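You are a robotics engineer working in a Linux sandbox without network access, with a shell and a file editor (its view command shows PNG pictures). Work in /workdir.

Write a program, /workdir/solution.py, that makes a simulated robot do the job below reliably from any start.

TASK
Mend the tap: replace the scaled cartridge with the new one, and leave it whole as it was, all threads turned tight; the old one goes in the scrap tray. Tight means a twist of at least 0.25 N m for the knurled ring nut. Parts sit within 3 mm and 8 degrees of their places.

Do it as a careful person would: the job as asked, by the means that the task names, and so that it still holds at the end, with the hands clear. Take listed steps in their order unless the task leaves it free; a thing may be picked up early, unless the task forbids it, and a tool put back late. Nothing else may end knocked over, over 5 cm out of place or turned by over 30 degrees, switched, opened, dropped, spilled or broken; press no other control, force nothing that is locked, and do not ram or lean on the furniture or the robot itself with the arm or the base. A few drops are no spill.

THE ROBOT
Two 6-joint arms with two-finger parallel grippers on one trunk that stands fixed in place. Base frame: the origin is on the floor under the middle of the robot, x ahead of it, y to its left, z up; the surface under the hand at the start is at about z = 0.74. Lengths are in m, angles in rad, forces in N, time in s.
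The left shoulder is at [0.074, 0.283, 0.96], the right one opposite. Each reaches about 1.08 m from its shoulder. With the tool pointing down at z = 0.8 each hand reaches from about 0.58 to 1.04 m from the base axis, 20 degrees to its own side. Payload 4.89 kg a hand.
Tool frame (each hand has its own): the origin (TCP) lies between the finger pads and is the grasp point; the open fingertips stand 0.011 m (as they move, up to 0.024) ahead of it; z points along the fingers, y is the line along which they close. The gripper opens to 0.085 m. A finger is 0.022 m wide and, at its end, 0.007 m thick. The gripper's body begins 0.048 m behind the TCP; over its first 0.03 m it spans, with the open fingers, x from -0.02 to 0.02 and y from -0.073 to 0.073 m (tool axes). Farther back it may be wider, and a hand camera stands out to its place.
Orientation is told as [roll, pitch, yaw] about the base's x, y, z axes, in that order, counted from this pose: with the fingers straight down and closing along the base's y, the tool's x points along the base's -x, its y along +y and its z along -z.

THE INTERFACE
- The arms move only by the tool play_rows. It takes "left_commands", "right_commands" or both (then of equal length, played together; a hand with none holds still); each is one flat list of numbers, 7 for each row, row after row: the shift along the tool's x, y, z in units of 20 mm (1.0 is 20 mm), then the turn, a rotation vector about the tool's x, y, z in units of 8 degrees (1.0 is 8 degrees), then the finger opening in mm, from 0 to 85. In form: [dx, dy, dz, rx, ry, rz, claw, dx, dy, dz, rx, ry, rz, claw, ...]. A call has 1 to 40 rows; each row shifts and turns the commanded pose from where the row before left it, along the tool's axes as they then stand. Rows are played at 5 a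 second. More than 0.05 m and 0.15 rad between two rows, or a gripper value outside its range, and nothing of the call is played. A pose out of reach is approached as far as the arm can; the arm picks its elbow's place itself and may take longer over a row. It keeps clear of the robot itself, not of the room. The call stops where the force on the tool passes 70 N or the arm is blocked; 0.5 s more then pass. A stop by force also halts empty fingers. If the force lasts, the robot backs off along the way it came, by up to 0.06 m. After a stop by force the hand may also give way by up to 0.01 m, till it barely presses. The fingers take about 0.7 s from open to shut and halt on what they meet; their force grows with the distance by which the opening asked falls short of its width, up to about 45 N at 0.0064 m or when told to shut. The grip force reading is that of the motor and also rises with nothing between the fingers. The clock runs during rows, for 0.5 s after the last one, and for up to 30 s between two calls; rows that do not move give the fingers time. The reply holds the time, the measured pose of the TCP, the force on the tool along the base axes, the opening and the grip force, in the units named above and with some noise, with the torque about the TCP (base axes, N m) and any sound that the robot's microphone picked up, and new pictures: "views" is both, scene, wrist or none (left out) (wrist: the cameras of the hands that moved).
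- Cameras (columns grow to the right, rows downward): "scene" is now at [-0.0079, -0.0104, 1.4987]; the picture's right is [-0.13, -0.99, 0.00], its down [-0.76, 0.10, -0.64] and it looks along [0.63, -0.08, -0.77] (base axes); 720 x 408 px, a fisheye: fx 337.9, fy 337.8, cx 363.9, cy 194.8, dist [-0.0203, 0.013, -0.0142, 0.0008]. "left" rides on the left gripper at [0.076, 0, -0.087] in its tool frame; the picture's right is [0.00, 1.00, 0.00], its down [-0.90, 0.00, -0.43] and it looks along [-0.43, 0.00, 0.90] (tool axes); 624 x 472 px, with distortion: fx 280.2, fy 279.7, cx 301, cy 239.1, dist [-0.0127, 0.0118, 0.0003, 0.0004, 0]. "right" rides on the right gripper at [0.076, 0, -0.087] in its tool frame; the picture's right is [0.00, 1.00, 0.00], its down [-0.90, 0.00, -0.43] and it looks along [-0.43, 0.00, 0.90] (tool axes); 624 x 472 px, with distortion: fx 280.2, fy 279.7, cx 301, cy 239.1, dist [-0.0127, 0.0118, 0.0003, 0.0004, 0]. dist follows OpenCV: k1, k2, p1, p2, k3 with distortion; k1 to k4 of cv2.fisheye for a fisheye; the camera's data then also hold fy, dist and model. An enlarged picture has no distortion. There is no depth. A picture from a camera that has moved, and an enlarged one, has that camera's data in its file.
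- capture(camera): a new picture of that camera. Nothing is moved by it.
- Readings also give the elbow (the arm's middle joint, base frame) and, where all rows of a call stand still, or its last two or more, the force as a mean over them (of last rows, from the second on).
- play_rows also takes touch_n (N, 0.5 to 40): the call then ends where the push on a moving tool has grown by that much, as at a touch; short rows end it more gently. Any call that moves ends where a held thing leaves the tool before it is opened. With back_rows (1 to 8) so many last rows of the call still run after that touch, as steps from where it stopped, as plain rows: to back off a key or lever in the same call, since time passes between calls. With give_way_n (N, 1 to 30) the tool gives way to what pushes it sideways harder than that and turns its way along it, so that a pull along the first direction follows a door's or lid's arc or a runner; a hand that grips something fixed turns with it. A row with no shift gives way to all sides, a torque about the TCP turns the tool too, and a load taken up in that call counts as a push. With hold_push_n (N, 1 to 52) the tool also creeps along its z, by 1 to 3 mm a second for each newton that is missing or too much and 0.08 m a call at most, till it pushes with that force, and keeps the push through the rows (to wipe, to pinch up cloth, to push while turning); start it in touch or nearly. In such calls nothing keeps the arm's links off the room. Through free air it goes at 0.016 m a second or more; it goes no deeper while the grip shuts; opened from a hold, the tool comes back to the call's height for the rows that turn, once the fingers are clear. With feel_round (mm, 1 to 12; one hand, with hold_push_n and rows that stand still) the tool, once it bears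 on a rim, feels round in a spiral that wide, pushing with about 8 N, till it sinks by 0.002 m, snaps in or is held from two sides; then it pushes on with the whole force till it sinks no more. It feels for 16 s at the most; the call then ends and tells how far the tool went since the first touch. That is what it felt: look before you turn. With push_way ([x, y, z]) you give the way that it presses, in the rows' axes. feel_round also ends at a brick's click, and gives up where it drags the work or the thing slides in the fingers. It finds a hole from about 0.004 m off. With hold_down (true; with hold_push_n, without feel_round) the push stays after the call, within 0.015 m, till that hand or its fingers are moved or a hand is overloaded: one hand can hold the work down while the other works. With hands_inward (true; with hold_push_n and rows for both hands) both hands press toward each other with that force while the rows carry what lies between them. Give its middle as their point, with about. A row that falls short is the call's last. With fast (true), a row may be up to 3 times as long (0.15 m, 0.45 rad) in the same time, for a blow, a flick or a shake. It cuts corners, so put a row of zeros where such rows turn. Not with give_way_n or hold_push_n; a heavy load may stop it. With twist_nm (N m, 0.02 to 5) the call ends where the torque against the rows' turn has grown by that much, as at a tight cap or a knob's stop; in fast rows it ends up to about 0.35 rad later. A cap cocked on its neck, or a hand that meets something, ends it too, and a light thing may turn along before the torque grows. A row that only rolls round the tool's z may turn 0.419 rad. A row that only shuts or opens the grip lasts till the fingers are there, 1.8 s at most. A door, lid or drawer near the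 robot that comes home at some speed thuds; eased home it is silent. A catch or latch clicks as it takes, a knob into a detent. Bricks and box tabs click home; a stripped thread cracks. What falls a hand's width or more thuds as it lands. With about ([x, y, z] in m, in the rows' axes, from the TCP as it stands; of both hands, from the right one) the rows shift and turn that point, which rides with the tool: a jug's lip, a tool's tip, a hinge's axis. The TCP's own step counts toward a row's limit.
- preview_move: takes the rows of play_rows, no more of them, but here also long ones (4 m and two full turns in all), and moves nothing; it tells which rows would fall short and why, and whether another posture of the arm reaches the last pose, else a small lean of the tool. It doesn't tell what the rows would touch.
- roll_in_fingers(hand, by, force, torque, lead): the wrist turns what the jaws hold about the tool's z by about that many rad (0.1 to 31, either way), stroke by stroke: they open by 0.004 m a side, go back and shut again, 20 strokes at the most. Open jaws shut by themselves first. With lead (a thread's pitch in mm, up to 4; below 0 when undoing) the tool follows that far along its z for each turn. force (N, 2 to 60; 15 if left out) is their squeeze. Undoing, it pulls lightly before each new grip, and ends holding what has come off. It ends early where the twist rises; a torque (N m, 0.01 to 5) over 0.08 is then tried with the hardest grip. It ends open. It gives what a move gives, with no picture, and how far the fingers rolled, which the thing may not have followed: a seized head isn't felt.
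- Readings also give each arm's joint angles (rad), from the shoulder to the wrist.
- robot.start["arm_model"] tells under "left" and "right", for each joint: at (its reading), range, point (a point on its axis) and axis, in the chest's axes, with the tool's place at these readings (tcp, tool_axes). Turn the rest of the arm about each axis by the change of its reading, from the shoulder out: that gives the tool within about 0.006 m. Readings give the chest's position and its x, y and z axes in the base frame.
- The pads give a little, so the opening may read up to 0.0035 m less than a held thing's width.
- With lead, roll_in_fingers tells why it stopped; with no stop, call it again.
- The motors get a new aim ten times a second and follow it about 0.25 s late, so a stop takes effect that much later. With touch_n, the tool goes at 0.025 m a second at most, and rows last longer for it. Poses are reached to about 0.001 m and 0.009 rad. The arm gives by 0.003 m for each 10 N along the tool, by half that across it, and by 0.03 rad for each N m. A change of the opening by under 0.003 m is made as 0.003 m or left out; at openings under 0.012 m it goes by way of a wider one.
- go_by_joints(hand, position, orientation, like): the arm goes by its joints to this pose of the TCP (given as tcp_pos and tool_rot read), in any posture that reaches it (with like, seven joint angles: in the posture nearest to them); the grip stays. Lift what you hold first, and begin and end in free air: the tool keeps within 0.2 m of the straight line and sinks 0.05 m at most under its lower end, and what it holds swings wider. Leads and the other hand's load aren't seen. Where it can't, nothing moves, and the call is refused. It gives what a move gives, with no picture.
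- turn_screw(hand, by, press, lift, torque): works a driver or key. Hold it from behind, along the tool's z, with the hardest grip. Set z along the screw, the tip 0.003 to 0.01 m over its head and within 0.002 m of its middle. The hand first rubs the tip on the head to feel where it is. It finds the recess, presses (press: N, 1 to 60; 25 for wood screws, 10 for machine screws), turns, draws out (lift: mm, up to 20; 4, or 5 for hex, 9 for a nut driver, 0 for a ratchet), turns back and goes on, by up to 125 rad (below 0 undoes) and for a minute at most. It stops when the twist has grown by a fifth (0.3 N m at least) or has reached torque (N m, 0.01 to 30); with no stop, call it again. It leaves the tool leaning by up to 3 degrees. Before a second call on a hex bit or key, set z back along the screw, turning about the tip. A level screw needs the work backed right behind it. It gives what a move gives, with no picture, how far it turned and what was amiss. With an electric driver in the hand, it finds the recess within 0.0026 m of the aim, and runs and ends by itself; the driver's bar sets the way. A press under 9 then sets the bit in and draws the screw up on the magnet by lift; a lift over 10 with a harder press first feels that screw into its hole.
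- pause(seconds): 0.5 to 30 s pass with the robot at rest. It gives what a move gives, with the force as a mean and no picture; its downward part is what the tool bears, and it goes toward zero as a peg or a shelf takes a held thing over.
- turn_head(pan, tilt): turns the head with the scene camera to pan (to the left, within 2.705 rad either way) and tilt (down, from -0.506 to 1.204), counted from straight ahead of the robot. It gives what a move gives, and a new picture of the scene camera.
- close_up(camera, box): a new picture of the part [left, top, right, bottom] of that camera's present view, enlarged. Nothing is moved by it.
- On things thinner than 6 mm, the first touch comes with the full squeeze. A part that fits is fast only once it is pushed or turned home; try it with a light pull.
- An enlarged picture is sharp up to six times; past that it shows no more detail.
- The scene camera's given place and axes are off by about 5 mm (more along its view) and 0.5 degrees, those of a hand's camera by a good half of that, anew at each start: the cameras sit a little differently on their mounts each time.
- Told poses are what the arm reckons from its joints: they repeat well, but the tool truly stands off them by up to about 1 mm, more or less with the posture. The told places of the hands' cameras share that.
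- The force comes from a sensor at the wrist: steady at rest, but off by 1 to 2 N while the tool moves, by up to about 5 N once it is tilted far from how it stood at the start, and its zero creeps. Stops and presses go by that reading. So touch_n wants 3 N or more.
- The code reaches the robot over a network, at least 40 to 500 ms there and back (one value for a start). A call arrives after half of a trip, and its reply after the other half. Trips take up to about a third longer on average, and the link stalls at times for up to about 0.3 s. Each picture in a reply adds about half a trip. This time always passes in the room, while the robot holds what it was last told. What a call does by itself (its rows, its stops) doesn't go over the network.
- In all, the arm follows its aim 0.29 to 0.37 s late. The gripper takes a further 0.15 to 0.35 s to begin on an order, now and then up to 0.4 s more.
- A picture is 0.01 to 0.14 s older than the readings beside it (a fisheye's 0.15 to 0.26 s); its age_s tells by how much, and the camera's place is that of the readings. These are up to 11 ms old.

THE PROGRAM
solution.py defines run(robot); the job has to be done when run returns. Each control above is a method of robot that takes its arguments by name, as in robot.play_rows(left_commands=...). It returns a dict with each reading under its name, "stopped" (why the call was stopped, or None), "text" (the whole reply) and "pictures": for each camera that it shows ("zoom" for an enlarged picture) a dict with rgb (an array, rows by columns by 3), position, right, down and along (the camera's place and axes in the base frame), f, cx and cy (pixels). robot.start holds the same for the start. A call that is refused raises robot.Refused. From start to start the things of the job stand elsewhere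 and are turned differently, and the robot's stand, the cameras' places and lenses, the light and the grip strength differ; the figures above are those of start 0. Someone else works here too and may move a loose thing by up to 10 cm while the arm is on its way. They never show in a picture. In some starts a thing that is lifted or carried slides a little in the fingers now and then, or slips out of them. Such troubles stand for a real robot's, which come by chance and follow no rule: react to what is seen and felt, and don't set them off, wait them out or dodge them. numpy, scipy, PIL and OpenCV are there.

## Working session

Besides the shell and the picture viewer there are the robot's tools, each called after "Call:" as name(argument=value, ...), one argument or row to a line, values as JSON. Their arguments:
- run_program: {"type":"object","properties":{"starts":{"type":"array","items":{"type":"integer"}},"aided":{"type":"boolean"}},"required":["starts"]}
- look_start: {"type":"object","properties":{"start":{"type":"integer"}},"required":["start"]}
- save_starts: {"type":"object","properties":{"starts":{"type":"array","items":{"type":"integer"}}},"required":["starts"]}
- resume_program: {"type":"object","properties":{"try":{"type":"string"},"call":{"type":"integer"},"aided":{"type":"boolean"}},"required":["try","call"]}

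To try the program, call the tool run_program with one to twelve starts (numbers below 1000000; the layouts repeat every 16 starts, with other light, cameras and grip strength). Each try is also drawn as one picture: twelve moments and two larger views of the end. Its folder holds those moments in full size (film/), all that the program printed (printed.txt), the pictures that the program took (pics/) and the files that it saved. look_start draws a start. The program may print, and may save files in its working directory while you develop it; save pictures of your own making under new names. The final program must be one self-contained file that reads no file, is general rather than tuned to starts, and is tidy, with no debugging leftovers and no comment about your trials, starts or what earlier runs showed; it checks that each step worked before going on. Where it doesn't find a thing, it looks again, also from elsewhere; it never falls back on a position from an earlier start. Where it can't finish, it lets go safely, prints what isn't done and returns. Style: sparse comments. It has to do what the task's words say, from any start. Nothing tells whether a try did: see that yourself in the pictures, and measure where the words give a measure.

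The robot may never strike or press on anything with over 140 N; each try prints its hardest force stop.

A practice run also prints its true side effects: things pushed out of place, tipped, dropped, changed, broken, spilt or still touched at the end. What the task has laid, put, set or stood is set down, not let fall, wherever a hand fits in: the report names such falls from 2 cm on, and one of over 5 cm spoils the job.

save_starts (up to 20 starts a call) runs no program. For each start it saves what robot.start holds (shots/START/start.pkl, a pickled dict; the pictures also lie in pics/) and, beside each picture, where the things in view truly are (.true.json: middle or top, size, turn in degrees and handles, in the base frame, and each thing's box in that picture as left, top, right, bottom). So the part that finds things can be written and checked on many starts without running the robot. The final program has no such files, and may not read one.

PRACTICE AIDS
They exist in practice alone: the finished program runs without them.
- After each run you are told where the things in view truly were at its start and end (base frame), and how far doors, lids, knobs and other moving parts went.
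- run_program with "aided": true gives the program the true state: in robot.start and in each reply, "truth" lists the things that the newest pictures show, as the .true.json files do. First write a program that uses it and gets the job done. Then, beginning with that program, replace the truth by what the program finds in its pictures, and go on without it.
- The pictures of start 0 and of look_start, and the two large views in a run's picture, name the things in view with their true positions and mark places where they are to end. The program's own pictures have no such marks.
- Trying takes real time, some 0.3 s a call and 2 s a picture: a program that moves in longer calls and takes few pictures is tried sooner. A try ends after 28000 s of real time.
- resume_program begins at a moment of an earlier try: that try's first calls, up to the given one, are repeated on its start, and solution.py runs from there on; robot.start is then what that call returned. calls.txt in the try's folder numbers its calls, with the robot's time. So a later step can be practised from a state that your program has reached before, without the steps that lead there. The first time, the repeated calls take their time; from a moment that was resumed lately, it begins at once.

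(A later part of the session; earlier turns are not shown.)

```bash
cd /workdir && cat dev/src/3_arm.py dev/src/4_bench.py
```

```text
# Arms. A hand's pose has its origin at the TCP, z toward the wrist and the camera on the side of -x.

FLIP = np.array([-1.0, 1.0, -1.0])
CAMERA = Pose([-0.076, 0, 0.087], np.diag(FLIP) @ turn(y=-25.5 * DEG) @ turn(z=90 * DEG))
OPEN = 0.085


def fingertip(opening):
    """How far the fingertips stand ahead of the TCP."""
    return np.sqrt(0.0575 ** 2 - (0.037 - (OPEN - opening) / 2) ** 2) - 0.033


def hand_spheres(opening):
    y, z = opening / 2 / MM, -fingertip(opening) / MM
    finger = [(-7, y + 4, z + 4, 4), (7, y + 4, z + 4, 4), (-6, y + 6, z + 18, 6), (6, y + 6, z + 18, 6),
              (0, y + 11, z + 42, 13), (0, 32 + y / 2, 55, 20), (0, 38, 85, 24)]
    body = [(0, 0, 80, 32), (0, 0, 115, 40), (0, 0, 155, 42), (0, 0, 195, 44), (-50, 0, 125, 24), (-82, 0, 99, 33)]
    return np.vstack([finger, np.multiply(finger, [1, -1, 1, 1]), body]) * MM


class Arm:
    def __init__(self, robot, name):
        self.robot, self.name, self.side = robot, name, 1 if name == 'left' else -1
        self.base = np.array([0.06, 0.42 * self.side, 0.96])
        self.rest = Pose([0.69, 0.41 * self.side, 1.2], turn(z=-65 * DEG * self.side) @ turn(y=-15 * DEG))
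        lens = robot.start['pictures'][name]
        self.f, self.middle, self.size = lens['f'], np.array([lens['cx'], lens['cy']]), lens['rgb'].shape[1::-1]
        self.correction = Pose()
        self.read(robot.start)
        self.aim, self.claw = self.pose, OPEN
        self.load = self.held = None

    def read(self, reply):
        self.reply = reply
        R = Rotation.from_euler('xyz', reply[self.name + '_tool_rot']).as_matrix()
        self.pose = Pose(reply[self.name + '_tcp_pos'], R)
        self.push, self.twist = reply[self.name + '_wrist_force'][2], reply[self.name + '_moment'][2]
        self.opening = reply[self.name + '_opening']

    def posture(self, pose):
        """The arm's plane (out, left, up), the axis of the second wrist joint and the roll of the last one."""
        reach = pose(0.242 * UP) - self.base
        plane = turn(z=heading(reach) + self.side * np.arcsin(min(1, 0.134 / norm(reach[:2])))).T
        x, y, _ = plane[1] @ pose.R
        return plane, pose.R @ [y, -x, 0], np.arctan2(x, y)

    def links(self, pose):
        """The arm as spheres (x, y, z, radius), or None where the pose is out of reach."""
        (_, left, _), axis, roll = self.posture(pose)
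        wrist, inward = pose(0.242 * UP), -0.134 * self.side * left
        end = wrist - 0.1 * axis / norm(axis) - inward
        span = norm(end - self.base)
        if not 0.2 < span < 0.811 or abs(roll) > 2.95 or norm(axis) < 0.35:
            return None
        way, along = (end - self.base) / span, (span ** 2 + 0.425 ** 2 - 0.392 ** 2) / (2 * span)
        elbow = self.base + along * way + np.sqrt(0.425 ** 2 - along ** 2) * np.cross(way, left)
        runs = ((self.base + inward, elbow + inward, 9, 0.052), (elbow + inward, elbow, 3, 0.068),
                (elbow, end, 9, 0.043), (end, end + inward, 3, 0.06), (wrist, wrist, 1, 0.06))
        return np.vstack([np.linspace([*a, radius], [*b, radius], n) for a, b, n, radius in runs])

    def spheres(self, pose, opening=None):
        links = self.links(pose)
        if links is None:
            return None
        hand = hand_spheres(self.opening if self.load else self.claw if opening is None else opening)
        if self.load:
            hand = np.vstack([hand, np.pad(self.held(self.load.shape.points[::2]), ((0, 0), (0, 1)))])
        return np.vstack([links, np.c_[pose(hand[:, :3]), hand[:, 3]]])

    def line(self, a, b, step):
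        """Poses on the straight way from a to b, turning the way round that the wrist allows."""
        ends = []
        for pose in (a, b):
            plane, _, roll = self.posture(pose)
            wound = heading(plane[0]) + roll
            ends.append(np.r_[pose.p, pose.lean[:2], wound + wrap(pose.yaw - wound)])
        change = ends[1] - ends[0]
        n = int(max(norm(change[:3]) / step, (norm(change[3:5]) + abs(change[5])) / 0.145)) + 1
        return [Pose(v[:3], turn(*v[3:5]) @ turn(z=v[5])) for v in np.linspace(*ends, n + 1)[1:]]

    def play(self, poses, **options):
        """Plays the poses as rows; tells whether a touch or twist that was asked for ended them."""
        for first in range(0, len(poses), 40):
            rows = []
            for pose in poses[first:first + 40]:
                step, self.aim = self.aim.inv * pose, pose
                rows += [*step.p * FLIP / 0.02, *step.rotvec * FLIP / (8 * DEG), self.claw / MM]
            self.read(self.robot.play_rows(**{self.name + '_commands': np.round(rows, 6).tolist()}, **options))
            stopped = self.reply['stopped']
            if stopped or 'hold_push_n' in options:
                self.aim = self.pose
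            if self.load and self.opening < self.claw + 1.2 * MM:
                part, self.load = self.load, None
                raise Setback(f'the {part.name} slipped out of the fingers')
            if stopped and 'asked' not in stopped:
                raise Setback(f'the {self.name} arm was stopped: {stopped}')
            if stopped:
                return True
        return False

    def glide(self, goal, step=0.02, **options):
        return self.play(self.line(self.aim, goal, step), **options)

    def follow(self, poses):
        """Moves through free air and makes sure of arriving."""
        goal = poses[-1]
        self.play(poses)
        for tolerance in (0.6 * MM, 2 * MM, 3 * MM):
            miss = goal.inv * self.pose
            if norm(miss.p) < tolerance and norm(miss.rotvec) < 0.005 + 10 * tolerance:
                return
            self.aim = self.pose if norm(miss.rotvec) > 0.008 else Pose(self.pose.p, self.aim.R)
            self.glide(goal)
        self.aim = self.pose
        raise Setback(f'the {self.name} arm fell short of its goal')

    def roll(self, angle, rise=0.0, step=0.41, **options):
        shares = np.linspace(0, 1, int(abs(angle) / step) + 2)[1:]
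        return self.play([self.aim.screwed(k * rise, k * angle) for k in shares], **options)

    def press(self, force, lowest):
        """Presses down with the force, or until the TCP is that low."""
        for _ in range(4):
            if self.push < force - 3 and self.pose.p[2] > lowest:
                self.glide(self.aim + (self.push - force) / 2300 * UP, 0.0025)

    def ease(self):
        self.glide(self.aim + (self.pose.p[2] - self.aim.p[2]) * UP, 0.01)

    def grip(self, opening):
        self.claw = min(opening, OPEN)
        self.play([self.aim])

    def look(self, points, margin):
        """An enlarged picture that holds the points, with a margin round them."""
        Q = (self.pose * CAMERA).inv(points)
        depth = np.maximum(Q[:, 2:], 0.03)
        low, high = ((Q[:, :2] - margin) / depth).min(0), ((Q[:, :2] + margin) / depth).max(0)
        low = np.clip(self.middle + self.f * low, 0, np.subtract(self.size, 100))
        high = np.clip(self.middle + self.f * high, low + 100, self.size)
        reply = self.robot.close_up(camera=self.name, box=[int(v) for v in (*low, *high)])
        return View(reply['pictures']['zoom'], self.correction)

    def calibrate(self):
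        """Finds how the camera sits on its mount from where it sees the open fingers."""
        view = self.look(self.pose(FINGERS.points), 0.015)
        hand = Pose(self.pose.p, (view.camera * CAMERA.inv).R)
        score, seen = search([view], FINGERS, [hand], (0.008, 0.008, 0.012), MM,
                             [0.005] * 3 + [0.001, 0.001, 0.005], view.camera.R)
        if score > 0.4:
            self.correction = view.camera.inv * hand * seen.inv * view.camera
        return score > 0.4


# The bench: what stands where, and how the arms get about

ON_TABLE = (0.01, 0.01, 0.0001, 0.005, 0.005, 0.1)
LOOSE = (0.005, 0.005, 0.005, 0.1, 0.1, 0.1)
WOOD, RED, BLUE = (0.25, 0.04, -0.29), (0.5, -0.23, -0.27), (-0.35, -0.05, 0.4)
OVER_TAP = TABLE + 0.203
CRUISE = TABLE + np.array([0.13, 0.205, 0.24, 0.32, 0.42])
CLUTTER = 0.13  # the height allowed for things of unknown shape


class Thing:
    def __init__(self, name, shape):
        self.name, self.shape, self.pose = name, shape, None

    def distance(self, P):
        return self.shape.distance(self.pose.inv(P))


class Part(Thing):
    """Measures in mm. seat: the height of its foot when fitted; hold: that of the TCP over its foot."""

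    def __init__(self, name, shape, width, height, seat, hold):
        super().__init__(name, shape)
        self.width, self.height, self.seat, self.hold = np.multiply([width, height, seat, hold], MM)
        self.keyed = shape in (LEVER, CARTRIDGE)
        self.middle = min(self.height / 2, 0.025) * UP

    def resting(self, place, level, R):
        """Its pose when it lies that way round on a level, with its middle over the place."""
        return Pose([*(place - R @ self.middle)[:2], level - (self.shape.edges[:, :3] @ R[2]).min()], R)

    def attitudes(self):
        """The ways round in which it can come to rest."""
        if self.shape is LEVER:
            sides = [turn(y=8 * DEG) @ turn(x=a * DEG) for a in (-90, 90)]
            return [turn(z=a) @ R for R in (np.eye(3), turn(y=183 * DEG), *sides) for a in fan(180, 8)]
        if self.shape is CARTRIDGE:
            sides = [turn(y=90 * DEG) @ turn(z=a * DEG) for a in (150, 180, 210)]
            return [turn(z=a) @ R for R in (np.eye(3), *sides) for a in fan(180, 10)]
        return [np.eye(3), turn(y=np.pi)] + [turn(z=a) @ turn(y=90 * DEG) for a in fan(180, 10)]


class Bench:
    def __init__(self, robot):
        self.robot = robot
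        self.arms = [Arm(robot, 'left'), Arm(robot, 'right')]
        self.tap, self.tray = Thing('tap', TAP), Thing('scrap tray', TRAY)
        self.dish, self.leaflet = Thing('dish', DISH), Thing('leaflet', LEAFLET)
        self.lever = Part('lever', LEVER, 47.5, 26.5, 150, 23.2)
        self.dome = Part('dome', DOME, 55, 36.8, 112, 25.3)
        self.nut = Part('ring nut', NUT, 48.3, 25.4, 114.5, 24.5)
        self.old = Part('old cartridge', CARTRIDGE, 35, 64, 100, 51)
        self.new = Part('new cartridge', CARTRIDGE, 35, 64, 100, 51)
        self.parts = [self.lever, self.dome, self.nut, self.old, self.new]
        self.restack([self.old, self.nut, self.dome, self.lever])
        self.first_views = None

    def restack(self, parts):
        self.stack, self.tap.shape = parts, TAP
        for part in parts:
            self.tap.shape = self.tap.shape.topped(part.shape, part.seat)

    def seat(self, part):
        return self.tap.pose.screwed(part.seat)

    def on_tap(self, part):
        return norm((part.pose.p - self.tap.pose.p)[:2]) < 0.025

    def other(self, arm):
        return self.arms[arm is self.arms[0]]

    def obstacles(self, but=None):
        away = [but, *self.stack, *[arm.load for arm in self.arms]]
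        return [t for t in (self.tap, self.tray, self.dish, self.leaflet, *self.parts) if t.pose and t not in away]

    # Getting about

    def gaps(self, arm, poses, opening=None, but=None, alone=False):
        """For each pose, how far each bit of the arm stays from everything else; -1 where it is out of reach."""
        bodies = [arm.spheres(pose, opening) for pose in poses]
        reached = [body is not None for body in bodies]
        if not any(reached):
            return -np.ones((len(poses), 1))
        P, radius = np.split(np.array([body for body in bodies if body is not None]), [3], -1)
        distances = [thing.distance(P) for thing in self.obstacles(but)] + [P[..., 2] - TABLE]
        distances.append(np.hypot(lookup(self.from_clutter, P), np.maximum(P[..., 2] - TABLE - CLUTTER, 0)))
        other = None if alone else self.other(arm).spheres(self.other(arm).aim)
        if other is not None:
            distances.append((cdist(P.reshape(-1, 3), other[:, :3]) - other[:, 3]).min(1).reshape(P.shape[:2]))
        gaps = -np.ones((len(poses), P.shape[1]))
        gaps[reached] = np.min(distances, 0) - radius[..., 0]
        return gaps

    @staticmethod
    def cramp(gaps, least=0.0):
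        """How tight a squeeze each pose is; infinite where it does not fit."""
        return np.where(gaps.min(1) > least, (np.maximum(1 - gaps / 0.04, 0) ** 3).sum(1), np.inf)

    def travel(self, arm, goal):
        step = 0.03 if arm.load else 0.045
        least = min(0.0, max(-0.02, self.gaps(arm, [arm.aim]).min() - MM))
        leave, arrive = ([[]] + [[pose + (z - pose.p[2]) * UP] for z in CRUISE if z > pose.p[2] + 0.01]
                         for pose in (arm.aim, goal))
        ways = []
        for first, last in product(leave, arrive):
            stops = [arm.aim, *first, *last, goal]
            rows, checked = ([pose for a, b in zip(stops, stops[1:]) for pose in arm.line(a, b, length)]
                             for length in (step, 0.015))
            if all(len(rows) < cost for cost, _ in ways):
                ways.append((len(rows) + 4 * self.cramp(self.gaps(arm, checked), least).sum(), rows))
        cost, rows = min(ways, key=lambda way: way[0])
        if np.isinf(cost):
            raise Setback(f'the {arm.name} arm finds no clear way')
        arm.follow(rows)

    def withdraw(self, arm):
        if norm(arm.aim.p - arm.rest.p) > 2 * MM:
            self.travel(arm, arm.rest)

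    def visit(self, arm, goal):
        self.withdraw(self.other(arm))
        self.travel(arm, goal)

    # Looking the table over

    def overview(self):
        for arm in self.arms:
            self.withdraw(arm)
        scene = View(self.robot.close_up(camera='scene', box=[170, 70, 560, 330])['pictures']['zoom'])
        views = [scene] + [arm.look(arm.pose(FINGERS.points), 1.0) for arm in self.arms]
        self.first_views = self.first_views or views
        return views

    @staticmethod
    def by_colour(views, shape, colour, size, height, turns, floor=TABLE):
        """The best fit of a shape at the patches of its colour, in whichever view shows it best."""
        likeness = sum(view.plan(np.exp(-(norm(view.tint - colour, axis=2) / (0.55 * norm(colour))) ** 2), height)
                       for view in views)
        likeness = ndimage.gaussian_filter(likeness, size / 4 / CELL) - ndimage.gaussian_filter(likeness, size / CELL)
        return best(search([view], shape, [standing(place, floor, a) for a in turns], (0.036, 0.036, 0), 0.003, ON_TABLE)
                    for place in peaks(likeness * WORK_AREA, 0.4 * likeness[WORK_AREA].max(), 0.07, 3)
                    for view in views if view.shows(place))

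    @staticmethod
    def by_hands(views, shape, guesses):
        """The pose as the hands' cameras see it, which is truer than from the head; else the first guess."""
        score, pose = best(search([view], shape, guesses, (0.036, 0.036, 0), 0.003, ON_TABLE) for view in views[1:])
        pose = pose if score > 0.25 else guesses[0]
        return standing(pose.p, pose.p[2], pose.yaw)

    def survey(self):
        views = self.overview()
        wanted = [(self.tap, WOOD, 0.15, 0.025, fan(180, 8)), (self.tray, RED, 0.13, 0.015, fan(90, 9))]
        if not self.new.pose:
            wanted.append((self.new, BLUE, 0.035, 0.03, fan(180, 90), TABLE + 0.004))
        for thing, *signs in wanted:
            score, pose = self.by_colour(views, thing.shape, *signs)
            for arm in self.arms:
                if score < 0.25:
                    self.visit(arm, standing((0.6, 0.15 * arm.side), 1.25, 0))
                    score, pose = self.by_colour([arm.look(arm.pose(FINGERS.points), 1.0)], thing.shape, *signs)
            if score < 0.25:
                raise Setback(f'the {thing.name} is nowhere to be seen')
            thing.pose = self.by_hands(views, thing.shape, [pose])
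        if not self.dish.pose:
            self.dish.pose = self.by_hands(views, DISH, [standing(self.new.pose.p, TABLE, a) for a in fan(45, 9)])
        guesses = [standing((0.5, y), TABLE, a) for y in (-0.3, 0, 0.3) for a in fan(48, 4)]
        score, pose = search(views[:1], LEAFLET, guesses, (0.25, 0.15, 0), 0.008, ON_TABLE, keep=8)
        self.leaflet.pose = self.by_hands(views, LEAFLET, [pose]) if score > 0.35 else None
        self.tap_seen_by = None
        self.chart(views)
        self.views = views

    def chart(self, views):
        """Maps the bare table, and how far each place is from clutter or the table's edge."""
        bare = np.zeros(GRID.shape[:2], bool)
        for view in views:
            plain = (norm(view.tint, axis=2) < 0.1) & (view.edge_distance(view.strength > 0.7) > 2)
            bare |= view.plan(plain & (view.rgb.mean(2) > 55)) > 0.9
        known = np.min([thing.distance(GRID + 0.004 * UP) for thing in self.obstacles()], 0)
        patches, _ = ndimage.label(ndimage.binary_opening(bare, iterations=3) | (known < 0.035))
        table = patches == lookup(patches, self.tap.pose.p)
        self.from_clutter = ndimage.distance_transform_edt(~ndimage.binary_opening(~table, iterations=2)) * CELL
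        self.bare = bare

    # Looking closely

    def viewpoint(self, arm, thing, target, z, yaws):
        """A free pose from which the hand's camera sees the target past the fingers."""
        toward = (arm.base - target) * [1, 1, 0] / norm((arm.base - target)[:2])
        ahead = Pose([0.04 if arm.load else 0, 0, 0])
        for back, rise in ((0, 0), (0.02, 0), (0, 0.05), (0.05, 0.02), (-0.04, 0.02), (0, 0.11), (0.1, 0.06),
                           (0.16, 0.11), (0, 0.2), (0.24, 0.2)):
            poses = [standing(target + back * toward, z + rise, yaw) * ahead for yaw in yaws]
            for pose, gap in zip(poses, self.gaps(arm, poses).min(1)):
                eye = pose(CAMERA.p)
                x, y, depth = (target - eye) @ pose.R * [1, 1, -1]
                sight = np.linspace(eye, target, 25)[:-1]
                if (gap > 0.008 and -0.05 < x / depth < 0.85 and abs(y / depth) < 0.5
                        and all(t.distance(sight).min() > 0.005 for t in self.obstacles(thing))):
                    return pose
        return None

    def inspect(self, arm, thing, guesses, middle, z, yaw, extent, step, spread):
        """Finds a thing from two sides, the second time with the hand at the given yaw. middle: the point to aim at."""
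        self.withdraw(self.other(arm))
        views, score, pose = [], 0.0, guesses[0]
        for turns in ((150, -150, 120, -120, 90, -90, 60, -60), (0, 30, -30, 60, -60, 100, -100, 140, -140)):
            place = self.viewpoint(arm, thing, pose(middle), z, yaw + np.multiply(turns, DEG))
            if not place:
                continue
            self.travel(arm, place)
            views.append(arm.look(pose(thing.shape.points), 0.012 + extent[0] * (not views)))
            score, pose = search(views, thing.shape, guesses, extent, step, spread, keep=3 + len(guesses) // 8)
            if score < 0.15:
                break
            guesses = [pose] + [guess + (pose(middle) - guess(middle)) for guess in guesses]
            extent, step = (0.003, 0.003, 0.003), 1.5 * MM
        if views and thing.shape is CARTRIDGE:
            pose = best(settle(views, CARTRIDGE, pose.screwed(angle=a), spread) for a in fan(180, 30))[1]
        fits = [settle([view], thing.shape, pose, (MM, MM, 1e-5, 0.003, 0.003, 0.02), 0.7 * MM) for view in views]
        if not fits:
            return 0.0, pose
        return min(s for s, _ in fits), pose + (np.mean([p(middle) for _, p in fits], 0) - pose(middle))

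    def measure_tap(self, arm):
        top = (self.stack[-1].seat + self.stack[-1].height / 2 if self.stack else 0.115) * UP
        guesses = [self.tap.pose.screwed(angle=a) for a in fan(4, 4)]
        score, pose = self.inspect(arm, self.tap, guesses, top, OVER_TAP, self.tap.pose.yaw,
                                   (0.02, 0.02, 0), 0.002, ON_TABLE)
        if score < 0.2:
            raise Setback('the tap is not as it was last seen')
        self.tap.pose, self.tap_seen_by = standing(pose(top), TABLE, pose.yaw), arm

    def locate(self, arm, part, yaw):
        if part in self.stack:
            self.measure_tap(arm)
            part.pose = self.seat(part)
            return
        guesses = [part.pose.screwed(angle=a) for a in fan(42 * part.keyed, 7)]
        score, pose = self.inspect(arm, part, guesses, part.middle, self.over(part), yaw, (0.02, 0.02, 0), 0.002, LOOSE)
        if score < 0.22:
            raise Setback(f'the {part.name} is not where it was last seen')
        part.pose = pose if pose.tilt > 4 * DEG else standing(pose(part.middle), pose.p[2], pose.yaw)

    def over(self, part):
        return min(part.pose(part.shape.points)[:, 2].max() + 0.055, OVER_TAP + 0.02)

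    def glance(self, arm, thing):
        """The thing's pose from a single picture, or None unless it is about where it should be."""
        view = arm.look(thing.pose(thing.shape.points), 0.02)
        score, pose = search([view], thing.shape, [thing.pose], (0.012, 0.012, 0), 0.002, ON_TABLE)
        return pose if score > 0.18 else None

    def changes(self, part):
        """Places where the table has changed since the start, other than by the parts that were put down."""
        plan = 0
        for before, now in zip(self.first_views, self.views):
            change = np.subtract(*[np.log(cv2.GaussianBlur(v.rgb, (0, 0), 1.5) + 25.0) for v in (before, now)])
            plan += now.plan(norm(change - np.median(change, (0, 1)), axis=2) > 0.2, 0.015)
        plan = ndimage.gaussian_filter(plan, 0.015 / CELL)
        for other in self.obstacles(part):
            if other in self.parts:
                plan *= other.distance(GRID + 0.015 * UP) > 0.02
        return peaks(plan * (norm(GRID[..., :2], axis=2) < 1.15), 0.25, 0.07, 6)

    def seek(self, part):
        """Finds a part that has been moved or has fallen, whichever way round it lies."""
        round_tap = [self.tap.pose(turn(z=a) @ [0.07, 0, 0]) for a in fan(180, 60)]
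        for place in [*self.changes(part), self.tap.pose.p, part.pose.p, *round_tap, self.tray.pose.p, self.dish.pose.p]:
            level = TABLE + 0.025 * (self.tap.distance(np.array([[*place[:2], TABLE]]))[0] < MM)
            guesses = [part.resting(place, level, R) for R in part.attitudes()]
            extent, z = (0.036, 0.036, 0), level + 0.11
            if place is self.tap.pose.p:
                guesses = [self.seat(part).screwed(0.018, a) for a in fan(30 * part.keyed, 10)]
                extent, z = (0.009, 0.009, 0.021), OVER_TAP + 0.02 * (part.seat + part.height > 0.145)
            for arm in sorted(self.arms, key=lambda arm: norm(arm.base - place)):
                yaw = heading(place - arm.base)
                if self.viewpoint(arm, part, guesses[0](part.middle), z, yaw + np.array(fan(60, 30))):
                    score, pose = self.inspect(arm, part, guesses, part.middle, z, yaw, extent, 0.003, LOOSE)
                    others = [p for p in self.obstacles(part) if p in self.parts]
                    if score > 0.25 and all(norm(p.pose(p.middle) - pose(part.middle)) > 0.025 for p in others):
                        part.pose = pose
                        return
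                    break
        raise Setback(f'the {part.name} is lost')
```

```bash
cd /workdir && cat dev/src/5_job.py; cat dev/harness.py dev/build.sh
```

```text
# The repair

THREAD = 0.002 / (2 * np.pi)  # the nut's travel for each radian
STROKE = 300 * DEG
TIGHT = 0.45


class Repair(Bench):

    # Taking hold

    def grips(self, part):
        """Ways to take the part from above: the hand's pose, the width between the fingers and a cost."""
        pose, width = part.pose, part.width
        if part in self.stack:
            frames = [(pose.screwed(part.hold), 0)]
        elif abs(pose.tilt - 90 * DEG) > 45 * DEG:
            top = Pose(part.hold * UP) if pose.tilt < 90 * DEG else Pose((part.height - 0.025) * UP, turn(x=np.pi))
            turns = [a for a in fan(180, 30) if not part.keyed or abs(np.sin(a)) < 0.6]
            frames = [((pose * top).screwed(angle=a), 6 * abs(np.sin(a)) * part.keyed) for a in turns]
        else:
            middle = pose((0.013 if part is self.lever else 0.01) * UP) + 0.008 * UP
            yaw, width = (heading(pose.R[:, 0]), part.height) if part is self.lever else (heading(pose.R[:, 2]), width)
            frames = [(Pose(middle, turn(z=yaw + a)), 3 * a) for a in (0, np.pi)]
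        leans = fan(0 if part in self.stack else 45, 15)
        return [(frame * Pose(0.005 * abs(lean) * UP, turn(y=lean)), width, cost + 25 * abs(lean))
                for frame, cost in frames for lean in leans]

    @staticmethod
    def delivers(arm, held, goals):
        return held.tilt < 12 * DEG and (not goals or any(arm.links(goal * held.inv) is not None for goal in goals))

    def choose_grip(self, part, goals, arms):
        grips, options = self.grips(part), []
        for arm, spare in product(arms, (0.02, 0.008)):
            hands = [hand for hand, _, _ in grips]
            cramps = sum(self.cramp(self.gaps(arm, poses, grips[0][1] + spare, part, alone=True))
                         for poses in (hands, [self.before(hand) for hand in hands]))
            for (hand, width, cost), cramp in zip(grips, cramps):
                cost += cramp + 8 * (spare < 0.02) + 12 * (not self.delivers(arm, hand.inv * part.pose, goals))
                cost += 0.5 * abs(arm.posture(hand)[2]) + 20 * norm((hand.p - arm.base)[:2])
                options.append((cost, arm, hand, width, spare))
        cost, *choice = min(options, key=lambda option: option[0])
        if np.isinf(cost):
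            raise Setback(f'no hand can get at the {part.name}')
        return choice

    @staticmethod
    def before(hand):
        """Where the hand stands before it goes straight to this pose, and after it has left it."""
        return hand.screwed(np.clip(OVER_TAP - hand.p[2], 0.028, 0.067))

    def pick(self, part, goals):
        if part in self.stack:
            part.pose = self.seat(part)
        arm, hand, width, spare = self.choose_grip(part, goals, self.arms)
        arm.claw = width + spare
        self.locate(arm, part, hand.yaw)
        arm, hand, width, spare = self.choose_grip(part, goals, [arm])
        arm.claw = width + spare
        self.travel(arm, self.before(hand))
        if arm.glide(hand, 0.005, touch_n=6):
            raise Setback(f'the fingers met something on their way to the {part.name}')
        fitted = self.on_tap(part)
        arm.grip(0 if fitted else width - 0.005)
        if abs(arm.opening - width) > 0.0036:
            raise Setback(f'the fingers missed the {part.name}')
        if fitted and part is self.nut:
            self.unscrew(arm)
        elif fitted:
            self.pull_off(arm, part)
        self.restack([p for p in self.stack if p is not part])
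        arm.load, arm.held = part, hand.inv * part.pose
        arm.claw = width - 0.005
        if fitted:
            self.let_up(self.other(arm))
        arm.glide(arm.aim + (self.before(hand).p[2] - arm.aim.p[2]) * UP, 0.012)
        return arm

    def hold_down(self, helper):
        """Presses the tap's base onto the table with shut fingers."""
        helper.claw = 0.0
        tips = [self.tap.pose.screwed(0.03, a) * Pose([-0.05, 0, 0], turn(y=-lean * DEG))
                for a in fan(180, 15) for lean in (30, 40)]
        poses = [tip.screwed(fingertip(0) + 0.005, roll) for tip in tips for roll in fan(90, 45)]
        cramps = sum(self.cramp(self.gaps(helper, [pose.screwed(back) for pose in poses])) for back in (0, 0.06))
        if np.isinf(cramps.min()):
            raise Setback('the other hand cannot get at the tap')
        pose = poses[cramps.argmin()]
        self.travel(helper, pose.screwed(0.06))
        if not (helper.glide(pose, 0.005, touch_n=6) or helper.glide(pose + -0.016 * UP, 0.003, touch_n=6)):
            raise Setback("the other hand did not meet the tap's base")
        helper.glide(helper.aim + -0.008 * UP, 0.003)

    def let_up(self, helper):
        if helper.claw == 0:
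            helper.glide(helper.aim + 0.015 * UP)
            helper.glide(helper.aim.screwed(0.06), 0.03)
            self.withdraw(helper)
            helper.claw = OPEN

    def pull_off(self, arm, part):
        self.hold_down(self.other(arm))
        start = arm.aim
        arm.glide(start + 0.018 * UP, 0.0015)
        if arm.push < -7:
            arm.glide(start, 0.003)
            raise Setback(f'the {part.name} did not come off')
        if arm.opening < part.width - 0.005:
            raise Setback(f'the fingers slid off the {part.name}')

    def regrip(self, arm, roll):
        """Takes the nut anew by its flats, with the wrist wound to about that roll; gives the push read meanwhile."""
        arm.grip(self.nut.width + 0.014)
        arm.roll(np.round((roll - arm.posture(arm.aim)[2]) / (30 * DEG)) * 30 * DEG)
        idle = arm.push
        arm.grip(0)
        if abs(arm.opening - self.nut.width) > 0.0036:
            raise Setback('the fingers missed the ring nut')
        return idle

    def unscrew(self, arm):
        for _ in range(8):
            idle = self.regrip(arm, -STROKE / 2)
            turned = arm.aim.screwed(THREAD * STROKE, STROKE)
            arm.roll(STROKE, THREAD * STROKE + 0.003)
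            if arm.push > idle - 3 and not arm.glide(turned + 0.012 * UP, 0.002, touch_n=5):
                return
            arm.glide(turned)
        raise Setback('the ring nut did not come off')

    def check_load(self, arm):
        """Looks at how the part sits in the fingers now."""
        part = arm.load
        view = arm.look((arm.pose * arm.held)(part.shape.points), 0.012)
        spins = fan(20, 10) if part.shape is CARTRIDGE else [0]
        guesses = [(arm.aim * Pose(R=turn(y=lean)) * arm.held).screwed(angle=a) for lean in fan(20, 5) for a in spins]
        score, pose = search([view], part.shape, guesses, (0.01, 0, 0.012), MM,
                             (0.005, 0.0005, 0.005, 0.01, 0.1, 0.1), arm.aim.R, keep=8)
        seen = Pose(arm.pose.p, arm.aim.R).inv * pose
        slid = arm.held.inv * seen
        if score > 0.22 and (norm(slid(part.middle) - part.middle) > 1.5 * MM or norm(slid.rotvec) > 2.5 * DEG):
            arm.held = seen

    def hand_over(self, giver):
        """Lets the other hand take a part by its top; gives the hand that has it afterwards."""
        taker, part = self.other(giver), giver.load
        self.check_load(giver)
        top, width = ([0.055, 0, 0.032], 0.022) if part is self.lever else (max(part.hold, 0.031) * UP, part.width)
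        crossed = heading(giver.held.R[1]) * (part is not self.lever)
        options = []
        for spin, roll in product((0, np.pi), fan(180, 15)):
            grip = Pose(top, turn(z=crossed + spin))
            right = Pose([0.56, 0.02, 1.17], turn(z=45 * DEG) @ turn(y=-90 * DEG) @ turn(z=roll))
            give = right if giver.side < 0 else right * (giver.held * grip).inv
            take = give * giver.held * grip
            left = take if giver.side < 0 else give
            if min(self.gaps(giver, [give, give.screwed(0.07)], alone=True).min(),
                   self.gaps(taker, [take, take.screwed(0.07)], alone=True).min()) > 0.01:
                a, b = giver.spheres(give), taker.spheres(take, width + 0.012)
                if (cdist(b[:, :3], a[:, :3]) - a[:, 3] - b[:, 3:]).min() > -0.002:
                    cost = 10 * abs(left.R[0, 2] - left.R[1, 2]) - 10 * left.R[2, 2]
                    options.append((cost + abs(giver.posture(give)[2]) + abs(taker.posture(take)[2]), give, take, grip))
        if not options:
            return giver
        _, give, take, grip = min(options, key=lambda option: option[0])
        self.visit(giver, give)
        taker.claw = width + 0.012
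        self.travel(taker, take.screwed(0.07))
        self.check_load(giver)
        take = give * giver.held * grip
        taker.glide(take.screwed(0.07))
        if taker.glide(take, 0.005, touch_n=6):
            raise Setback('the hands met')
        taker.grip(width - 0.005)
        if abs(taker.opening - width) > 0.0036:
            raise Setback(f'the other hand missed the {part.name}')
        giver.load, taker.load, taker.held = None, part, grip.inv
        giver.grip(giver.opening + 0.012)
        giver.glide(give.screwed(0.07))
        taker.glide(take.screwed(0.07))
        self.withdraw(giver)
        return taker

    # Putting down

    def lower(self, arm, goal):
        """Lowers the held part toward a pose until it touches; gives how far above that pose it stands."""
        hand = goal * arm.held.inv
        arm.follow(arm.line(arm.aim, hand + (arm.aim.p[2] - hand.p[2]) * UP, 0.02))
        touched = arm.glide(hand + -0.012 * UP, 0.003, touch_n=4)
        if not touched:
            raise Setback(f'the {arm.load.name} met nothing to stand on')
        return arm.pose.p[2] - hand.p[2]

    def release(self, arm):
        part, arm.load = arm.load, None
        part.pose = arm.pose * arm.held
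        arm.grip(arm.opening + 0.016)
        arm.glide(self.before(arm.aim))

    def set_down(self, arm, goal):
        part = arm.load
        self.check_load(arm)
        if self.lower(arm, goal) > 0.007:
            raise Setback(f'something was in the way of the {part.name}')
        self.release(arm)
        part.pose = goal
        if not self.glance(arm, part):
            raise Setback(f'the {part.name} did not stay as it was put')

    def handy(self, arm):
        """For each place on the table, the share of its surroundings where this arm can take a thing from above."""
        places = GRID[2::5, 2::5]
        poses = [standing(p, TABLE + 0.04, heading(p - arm.base)) for p in places.reshape(-1, 3)]
        free = [links is not None and (not self.leaflet.pose or min(self.leaflet.distance(links[:, :3]) - links[:, 3]) > 0.025)
                for links in map(arm.links, poses)]
        free = np.kron(np.reshape(free, places.shape[:2]), np.ones((5, 5))) * (self.from_clutter > 0.06)
        return ndimage.gaussian_filter(free, 0.05 / CELL) * free

    def park(self, arm, takers=()):
        """Sets the held part down on a free place; takers: the arms of which one must get at it there."""
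        part = arm.load
        self.withdraw(self.other(arm))
        handy = np.minimum(self.handy(arm), np.max([self.handy(taker) for taker in takers or [arm]], 0))
        room = np.min([thing.distance(GRID + 0.004 * UP) for thing in self.obstacles()], 0)
        merit = 2 + handy + 8 * np.minimum(room, 0.08) - 1.5 * norm((GRID - arm.aim.p)[..., :2], axis=2)
        upright = arm.held.tilt < 50 * DEG
        attitudes = [turn(z=self.tap.pose.yaw + a) for a in fan(180, 30)] if upright else [
            turn(z=a - 90 * DEG * arm.side) @ arm.held.R for a in fan(180, 30)]
        if upright and not part.keyed:
            attitudes = [R @ turn(z=arm.held.yaw) for R in attitudes]
        options = []
        for place in peaks(merit * (handy > 0) * (room > 0.05), 0.1, 0.025, 25):
            goals = [part.resting(place, TABLE, R) for R in attitudes]
            hands = [goal * arm.held.inv + 0.004 * UP for goal in goals]
            cramps = sum(self.cramp(self.gaps(arm, [hand + rise * UP for hand in hands])) for rise in (0, 0.06))
            costs = 0.1 * cramps + 0.03 * np.arange(len(goals)) - lookup(merit, place)
            options.append((costs.min(), goals[costs.argmin()]))
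        cost, goal = min(options, key=lambda option: option[0], default=(np.inf, None))
        if np.isinf(cost):
            raise Setback(f'there is no free place for the {part.name}')
        self.travel(arm, goal * arm.held.inv + 0.03 * UP)
        self.set_down(arm, goal)

    def fetch(self, part, goals=()):
        """Gets the part, by its top, into a hand that can bring it to one of the goals."""
        for _ in range(4):
            arm = next((arm for arm in self.arms if arm.load is part), None) or self.pick(part, goals)
            if self.delivers(arm, arm.held, goals) and norm(arm.held(part.middle)[:2]) < 0.012:
                return arm
            if arm.held.tilt > 50 * DEG:
                arm = self.hand_over(arm)
            self.park(arm, [a for a in self.arms if self.delivers(a, Pose(-part.hold * UP), goals)])
        raise Setback(f'the {part.name} could not be taken the right way up')

    # The steps

    def take_off(self, part):
        self.park(self.fetch(part))

    def tray_places(self):
        spots = sorted(product((0, -0.02, 0.02, -0.038, 0.038), (0, -0.015, 0.015, -0.028, 0.028)), key=norm)
        return [standing(self.tray.pose([x, y, 0]), TABLE + 0.004, a) for x, y in spots for a in fan(180, 45)]

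    def scrap(self, part):
        arm = self.fetch(part, [goal + 0.07 * UP for goal in self.tray_places()])
        self.withdraw(self.other(arm))
        hands = [goal * arm.held.inv for goal in self.tray_places()]
        costs = sum(self.cramp(self.gaps(arm, [hand + rise * UP for hand in hands])) for rise in (0.005, 0.07))
        choice = np.argmin(costs + [abs(wrap(hand.yaw - arm.aim.yaw)) for hand in hands])
        self.travel(arm, hands[choice] + 0.07 * UP)
        tray = self.glance(arm, self.tray)
        if not tray:
            raise Setback('the scrap tray is not where it was last seen')
        self.set_down(arm, self.tray_places()[choice])

    def offer(self, arm, part):
        """Brings the held part over the tap and lowers it until it has started into its place."""
        for attempt in range(3):
            yaw = heading(arm.posture(self.seat(part))[0][0]) + STROKE / 2 if part is self.nut else self.tap.pose.yaw
            spin = 0 if part.keyed else yaw + arm.held.yaw - self.tap.pose.yaw
            hand = self.seat(part).screwed(angle=spin) * arm.held.inv
            self.visit(arm, hand + (OVER_TAP - hand.p[2]) * UP)
            seen = self.tap_seen_by is arm and not attempt and self.glance(arm, self.tap)
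            if not seen or norm(seen.p - self.tap.pose.p) > 0.004:
                self.measure_tap(arm)
                self.travel(arm, hand + (OVER_TAP - hand.p[2]) * UP)
            self.check_load(arm)
            if self.lower(arm, self.seat(part).screwed(angle=spin)) < 0.0125:
                return
            arm.glide(arm.aim + (OVER_TAP - arm.aim.p[2]) * UP)
        raise Setback(f'the {part.name} does not go onto the tap')

    def push_home(self, arm, part):
        """Pushes the held part down; a cartridge is turned to and fro until its lug finds the slot."""
        start, home = arm.aim, self.seat(part).p[2]
        for a in fan(12, 3) if part is self.new else [0]:
            if a:
                arm.glide(start.screwed(angle=a))
            arm.press(22, home - arm.held.p[2] - 0.002)
            high = (arm.pose * arm.held).p[2] - home
            arm.ease()
            if high < 0.004:
                break

    def screw_on(self, arm):
        turned = 0.0
        for _ in range(8):
            before = arm.posture(arm.pose)[2]
            angle = -min(STROKE, before + 160 * DEG)
            arm.glide(arm.aim + -0.002 * UP)
            stopped = arm.roll(angle, THREAD * angle, 0.25, twist_nm=0.2)
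            turned += before - arm.posture(arm.pose)[2]
            if stopped:
                break
            arm.ease()
            self.nut.pose, arm.load = self.seat(self.nut), None
            self.regrip(arm, STROKE / 2)
        if not stopped or turned < 2 * np.pi:
            raise Setback('the ring nut did not run down its thread')
        self.regrip(arm, 0)
        idle = arm.twist
        for _ in range(20):
            arm.roll(-1.5 * DEG)
            if arm.twist - idle > TIGHT:
                arm.load = self.nut
                return
        raise Setback('the ring nut does not come tight')

    def prove_seat(self, arm, part):
        """Presses on the part's top with the fingertips and checks that it is all the way down."""
        arm.claw = 0.0 if part.keyed else 0.03
        top = self.seat(part).p[2] + part.height + fingertip(arm.claw)
        hand = standing(self.tap.pose.p, top, arm.aim.yaw)
        arm.glide(hand + 0.012 * UP)
        arm.grip(arm.claw)
        arm.glide(hand + -0.006 * UP, 0.003, touch_n=4)
        if part is not self.nut:
            arm.press(25 if part is self.new else 45, top - 0.004)
        high = arm.pose.p[2] - top
        arm.glide(hand + max(0.006, OVER_TAP - top) * UP)
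        arm.grip(0.07)
        if abs(high) > 0.0027:
            raise Setback(f'the {part.name} is not seated')

    def fit(self, part):
        goals = [self.seat(part).screwed(OVER_TAP - TABLE - part.seat - part.hold, a)
                 for a in fan(0 if part.keyed else 180, 90)]
        if not any(arm.load for arm in self.arms):
            arm = self.choose_grip(part, goals, self.arms)[0]
            if self.tap_seen_by is not arm and self.delivers(arm, Pose(-part.hold * UP), goals) and not self.on_tap(part):
                self.measure_tap(arm)
        arm = self.fetch(part, goals)
        self.offer(arm, part)
        if part is self.nut:
            self.screw_on(arm)
        else:
            self.push_home(arm, part)
        self.release(arm)
        self.prove_seat(arm, part)
        self.restack([*self.stack, part])
        self.measure_tap(arm)

    def back_out(self):
        """After a setback: frees the hands from whatever they touch, keeping hold only of a loose part."""
        for arm in sorted(self.arms, key=lambda arm: -arm.opening):
            if norm(arm.aim.p - arm.rest.p) > 2 * MM:
                if not arm.load and arm.opening > 0.01:
                    arm.ease()
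                    arm.grip(arm.opening + 0.012)
                arm.glide(self.before(arm.aim))

    def prepare(self):
        self.robot.turn_head(pan=0, tilt=0.8)
        for arm in self.arms:
            arm.follow(arm.line(arm.aim, arm.rest, 0.045))
            for a in (40, -40):
                if arm.calibrate():
                    break
                arm.glide(arm.rest.screwed(angle=a * DEG))
            if arm.aim is not arm.rest:
                arm.glide(arm.rest)

    def work(self):
        self.prepare()
        self.survey()
        steps = [(self.take_off, p) for p in (self.lever, self.dome, self.nut)] + [(self.scrap, self.old)]
        steps += [(self.fit, p) for p in (self.new, self.nut, self.dome, self.lever)]
        for step, part in steps:
            for attempt in range(4):
                try:
                    if attempt:
                        self.back_out()
                        self.survey()
                        if part in self.obstacles():
                            self.seek(part)
                    if step != self.fit or part not in self.stack:
                        step(part)
                    break
                except Setback as setback:
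                    print(f'Setback: {setback}')
            else:
                print('Not done')
                return
        for arm in self.arms:
            self.withdraw(arm)


def run(robot):
    Repair(robot).work()


# ---- development harness: logs only; the program above never sees the truth ----
import pickle, sys, time, traceback
np.set_printoptions(precision=1, suppress=True, linewidth=220)
NAMES = {'tap': ('mixer tap', .023), 'lever': ('tap lever', .0315), 'dome': ('chrome dome', 0), 'ring nut': ('knurled ring nut', 0), 'old cartridge': ('scaled cartridge', .0016), 'new cartridge': ('new cartridge', .0016), 'scrap tray': ('scrap tray', 0)}
HOOK = globals().get('HOOK', lambda job, spy: None)
class Spy:
    def __init__(s, robot): s.r, s.start, s.Refused, s.W, s.log, s.n, s.t, s.ctx, s.job = robot, robot.start, robot.Refused, {}, [], 0, 0, [], None
    def say(s, *a): s.out.write(' '.join(map(str, (f'[{s.n} {s.t:.0f}s]', *a))) + '\n'); s.out.flush()
    def __getattr__(s, k):
        def call(**kw):
            r = getattr(s.r, k)(**kw); s.n += 1; s.t = r.get('time_s', s.t)
            for t in r.pop('truth', None) or []:
                if 'tilt' in t: s.W[t['name']] = dict(t, n=s.n)
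            if k == 'close_up':
                a = s.job.arms[kw['camera'] == 'right']
                s.log.append(dict(n=s.n, ctx=list(s.ctx), cam=kw['camera'], pic={k: v for k, v in r['pictures']['zoom'].items() if k != 'rgb'}, truth=dict(s.W), hand=(a.pose.p, a.aim.R, a.opening), corr=(a.correction.p, a.correction.R), held=a.load and (a.load.name, a.held.p, a.held.R), stack=[p.name for p in s.job.stack], fits=[]))
            extra = {k: v for k, v in r.items() if k == 'heard' or 'reach' in k or k == 'stopped' and v and 'asked' not in v}
            if extra: s.say('   !', extra)
            if k == 'play_rows':
                h = 'left' if 'left_commands' in kw else 'right'
                s.rows.write(f"{s.n} {s.t} {'/'.join(s.ctx)} {h} n={len(kw[h+'_commands'])//7} claw={kw[h+'_commands'][6]:.0f} " + ' '.join(f"{r[h+'_'+x]}" for x in ('tcp_pos', 'tool_rot', 'wrist_force', 'moment', 'opening', 'gripper_force')) + f" {str(r['stopped'])[:30]}\n"); s.rows.flush()
            return r
        return call
    def err(s, thing, pose):
        name, off = NAMES.get(thing.name, (0, 0)); t = s.W.get(name)
        if not t or pose is None: return ''
        a = (t['yaw'] - 90)*DEG
        if t['tilt'] > 25: return f"est {pose.p*1000} tilt {pose.tilt/DEG:.0f} true {t['centre']} {t['yaw']} {t['tilt']}"
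        c = pose([off, 0, getattr(thing, 'height', 0)/2]) - t['centre']; c[2] = pose(thing.shape.edges[:, :3])[:, 2].min() - t['foot_top_z'][0]
        return f"err {c*1000} yaw {wrap(pose.yaw - a)/DEG:.1f} tilt {pose.tilt/DEG:.1f}/{t['tilt']}" + ' (old truth)'*(t['n'] != s.log[-1]['n'])
def run(robot):
    spy = Spy(robot); spy.out = open('log.txt', 'w'); spy.rows = open('rows.txt', 'w'); G = run.__globals__
    job = spy.job = RESUME(spy) if 'RESUME' in G else Repair(spy)
    raw = G['search']
    def search(*a, **k):
        r = spy.last = raw(*a, **k)
        if spy.log: spy.log[-1]['fits'].append((r[0], r[1].p, r[1].R))
        return r
    G['search'] = search
    G['print'] = lambda *a: (spy.say('PRINT', *a), sys.stdout.write(' '.join(map(str, a)) + '\n'))
    notes = dict(
        inspect=lambda r, arm, thing, *a: f'{r[0]:.2f} {spy.err(thing, r[1])}',
        measure_tap=lambda r, arm: spy.err(job.tap, job.tap.pose) + f' at {job.tap.pose.p[:2]*1000} {job.tap.pose.yaw/DEG:.1f}',
        glance=lambda r, arm, thing, *a: f'{spy.last[0]:.2f} {spy.err(thing, spy.last[1])} off {(spy.last[1].p - thing.pose.p)*1000}',
        check_load=lambda r, arm: f'{spy.last[0]:.2f} seen {(arm.aim.inv*spy.last[1]).p*1000} {(arm.aim.inv*spy.last[1]).rotvec/DEG} held {arm.held.p*1000} {arm.held.rotvec/DEG} {spy.err(arm.load, arm.pose*arm.held)}',
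        lower=lambda r, arm, *a: f'{r*1000:.1f} at {arm.pose.p*1000}', press=lambda r, *a: '', calibrate=lambda r: f'{spy.last[0]:.2f}',
        changes=lambda r, *a: [tuple(np.round(p[:2], 2).tolist()) for p in r])
    def watch(o, name):
        f = getattr(o, name)
        def g(*a, **k):
            who = ' '.join(x.name for x in (o, *a) if isinstance(x, (Arm, Thing))); spy.ctx.append(name)
            if name in ('take_off', 'scrap', 'fit', 'seek'): spy.say('==', name, who)
            try: r = f(*a, **k)
            finally: spy.ctx.pop()
            if name in notes: spy.say('  ', name, who, notes[name](r, *a), f'z {o.pose.p[2]:.4f} F {o.push}' if name == 'press' else '')
            return r
        setattr(o, name, g)
    for o in (job, *job.arms):
        for name in (*notes, 'take_off', 'scrap', 'fit', 'seek', 'survey', 'pick', 'hold_down', 'pull_off', 'unscrew', 'screw_on', 'tighten', 'prove_seat', 'push_home', 'hand_over', 'park', 'back_out'):
            if hasattr(o, name): watch(o, name)
    try:
        (HOOK(job, spy) or job.work)()
    finally:
        spy.say('END cpu', round(time.process_time())); pickle.dump(spy.log, open('shots.pkl', 'wb'))
#!/bin/bash
# build.sh [hook file]: program + logging harness;  build.sh final: the program alone
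cd /workdir
if [ "$1" = final ]; then cat dev/src/[1-9]*.py > solution.py; else cat dev/src/[1-9]*.py $1 dev/harness.py > solution.py; fi
python -c "import solution"
```

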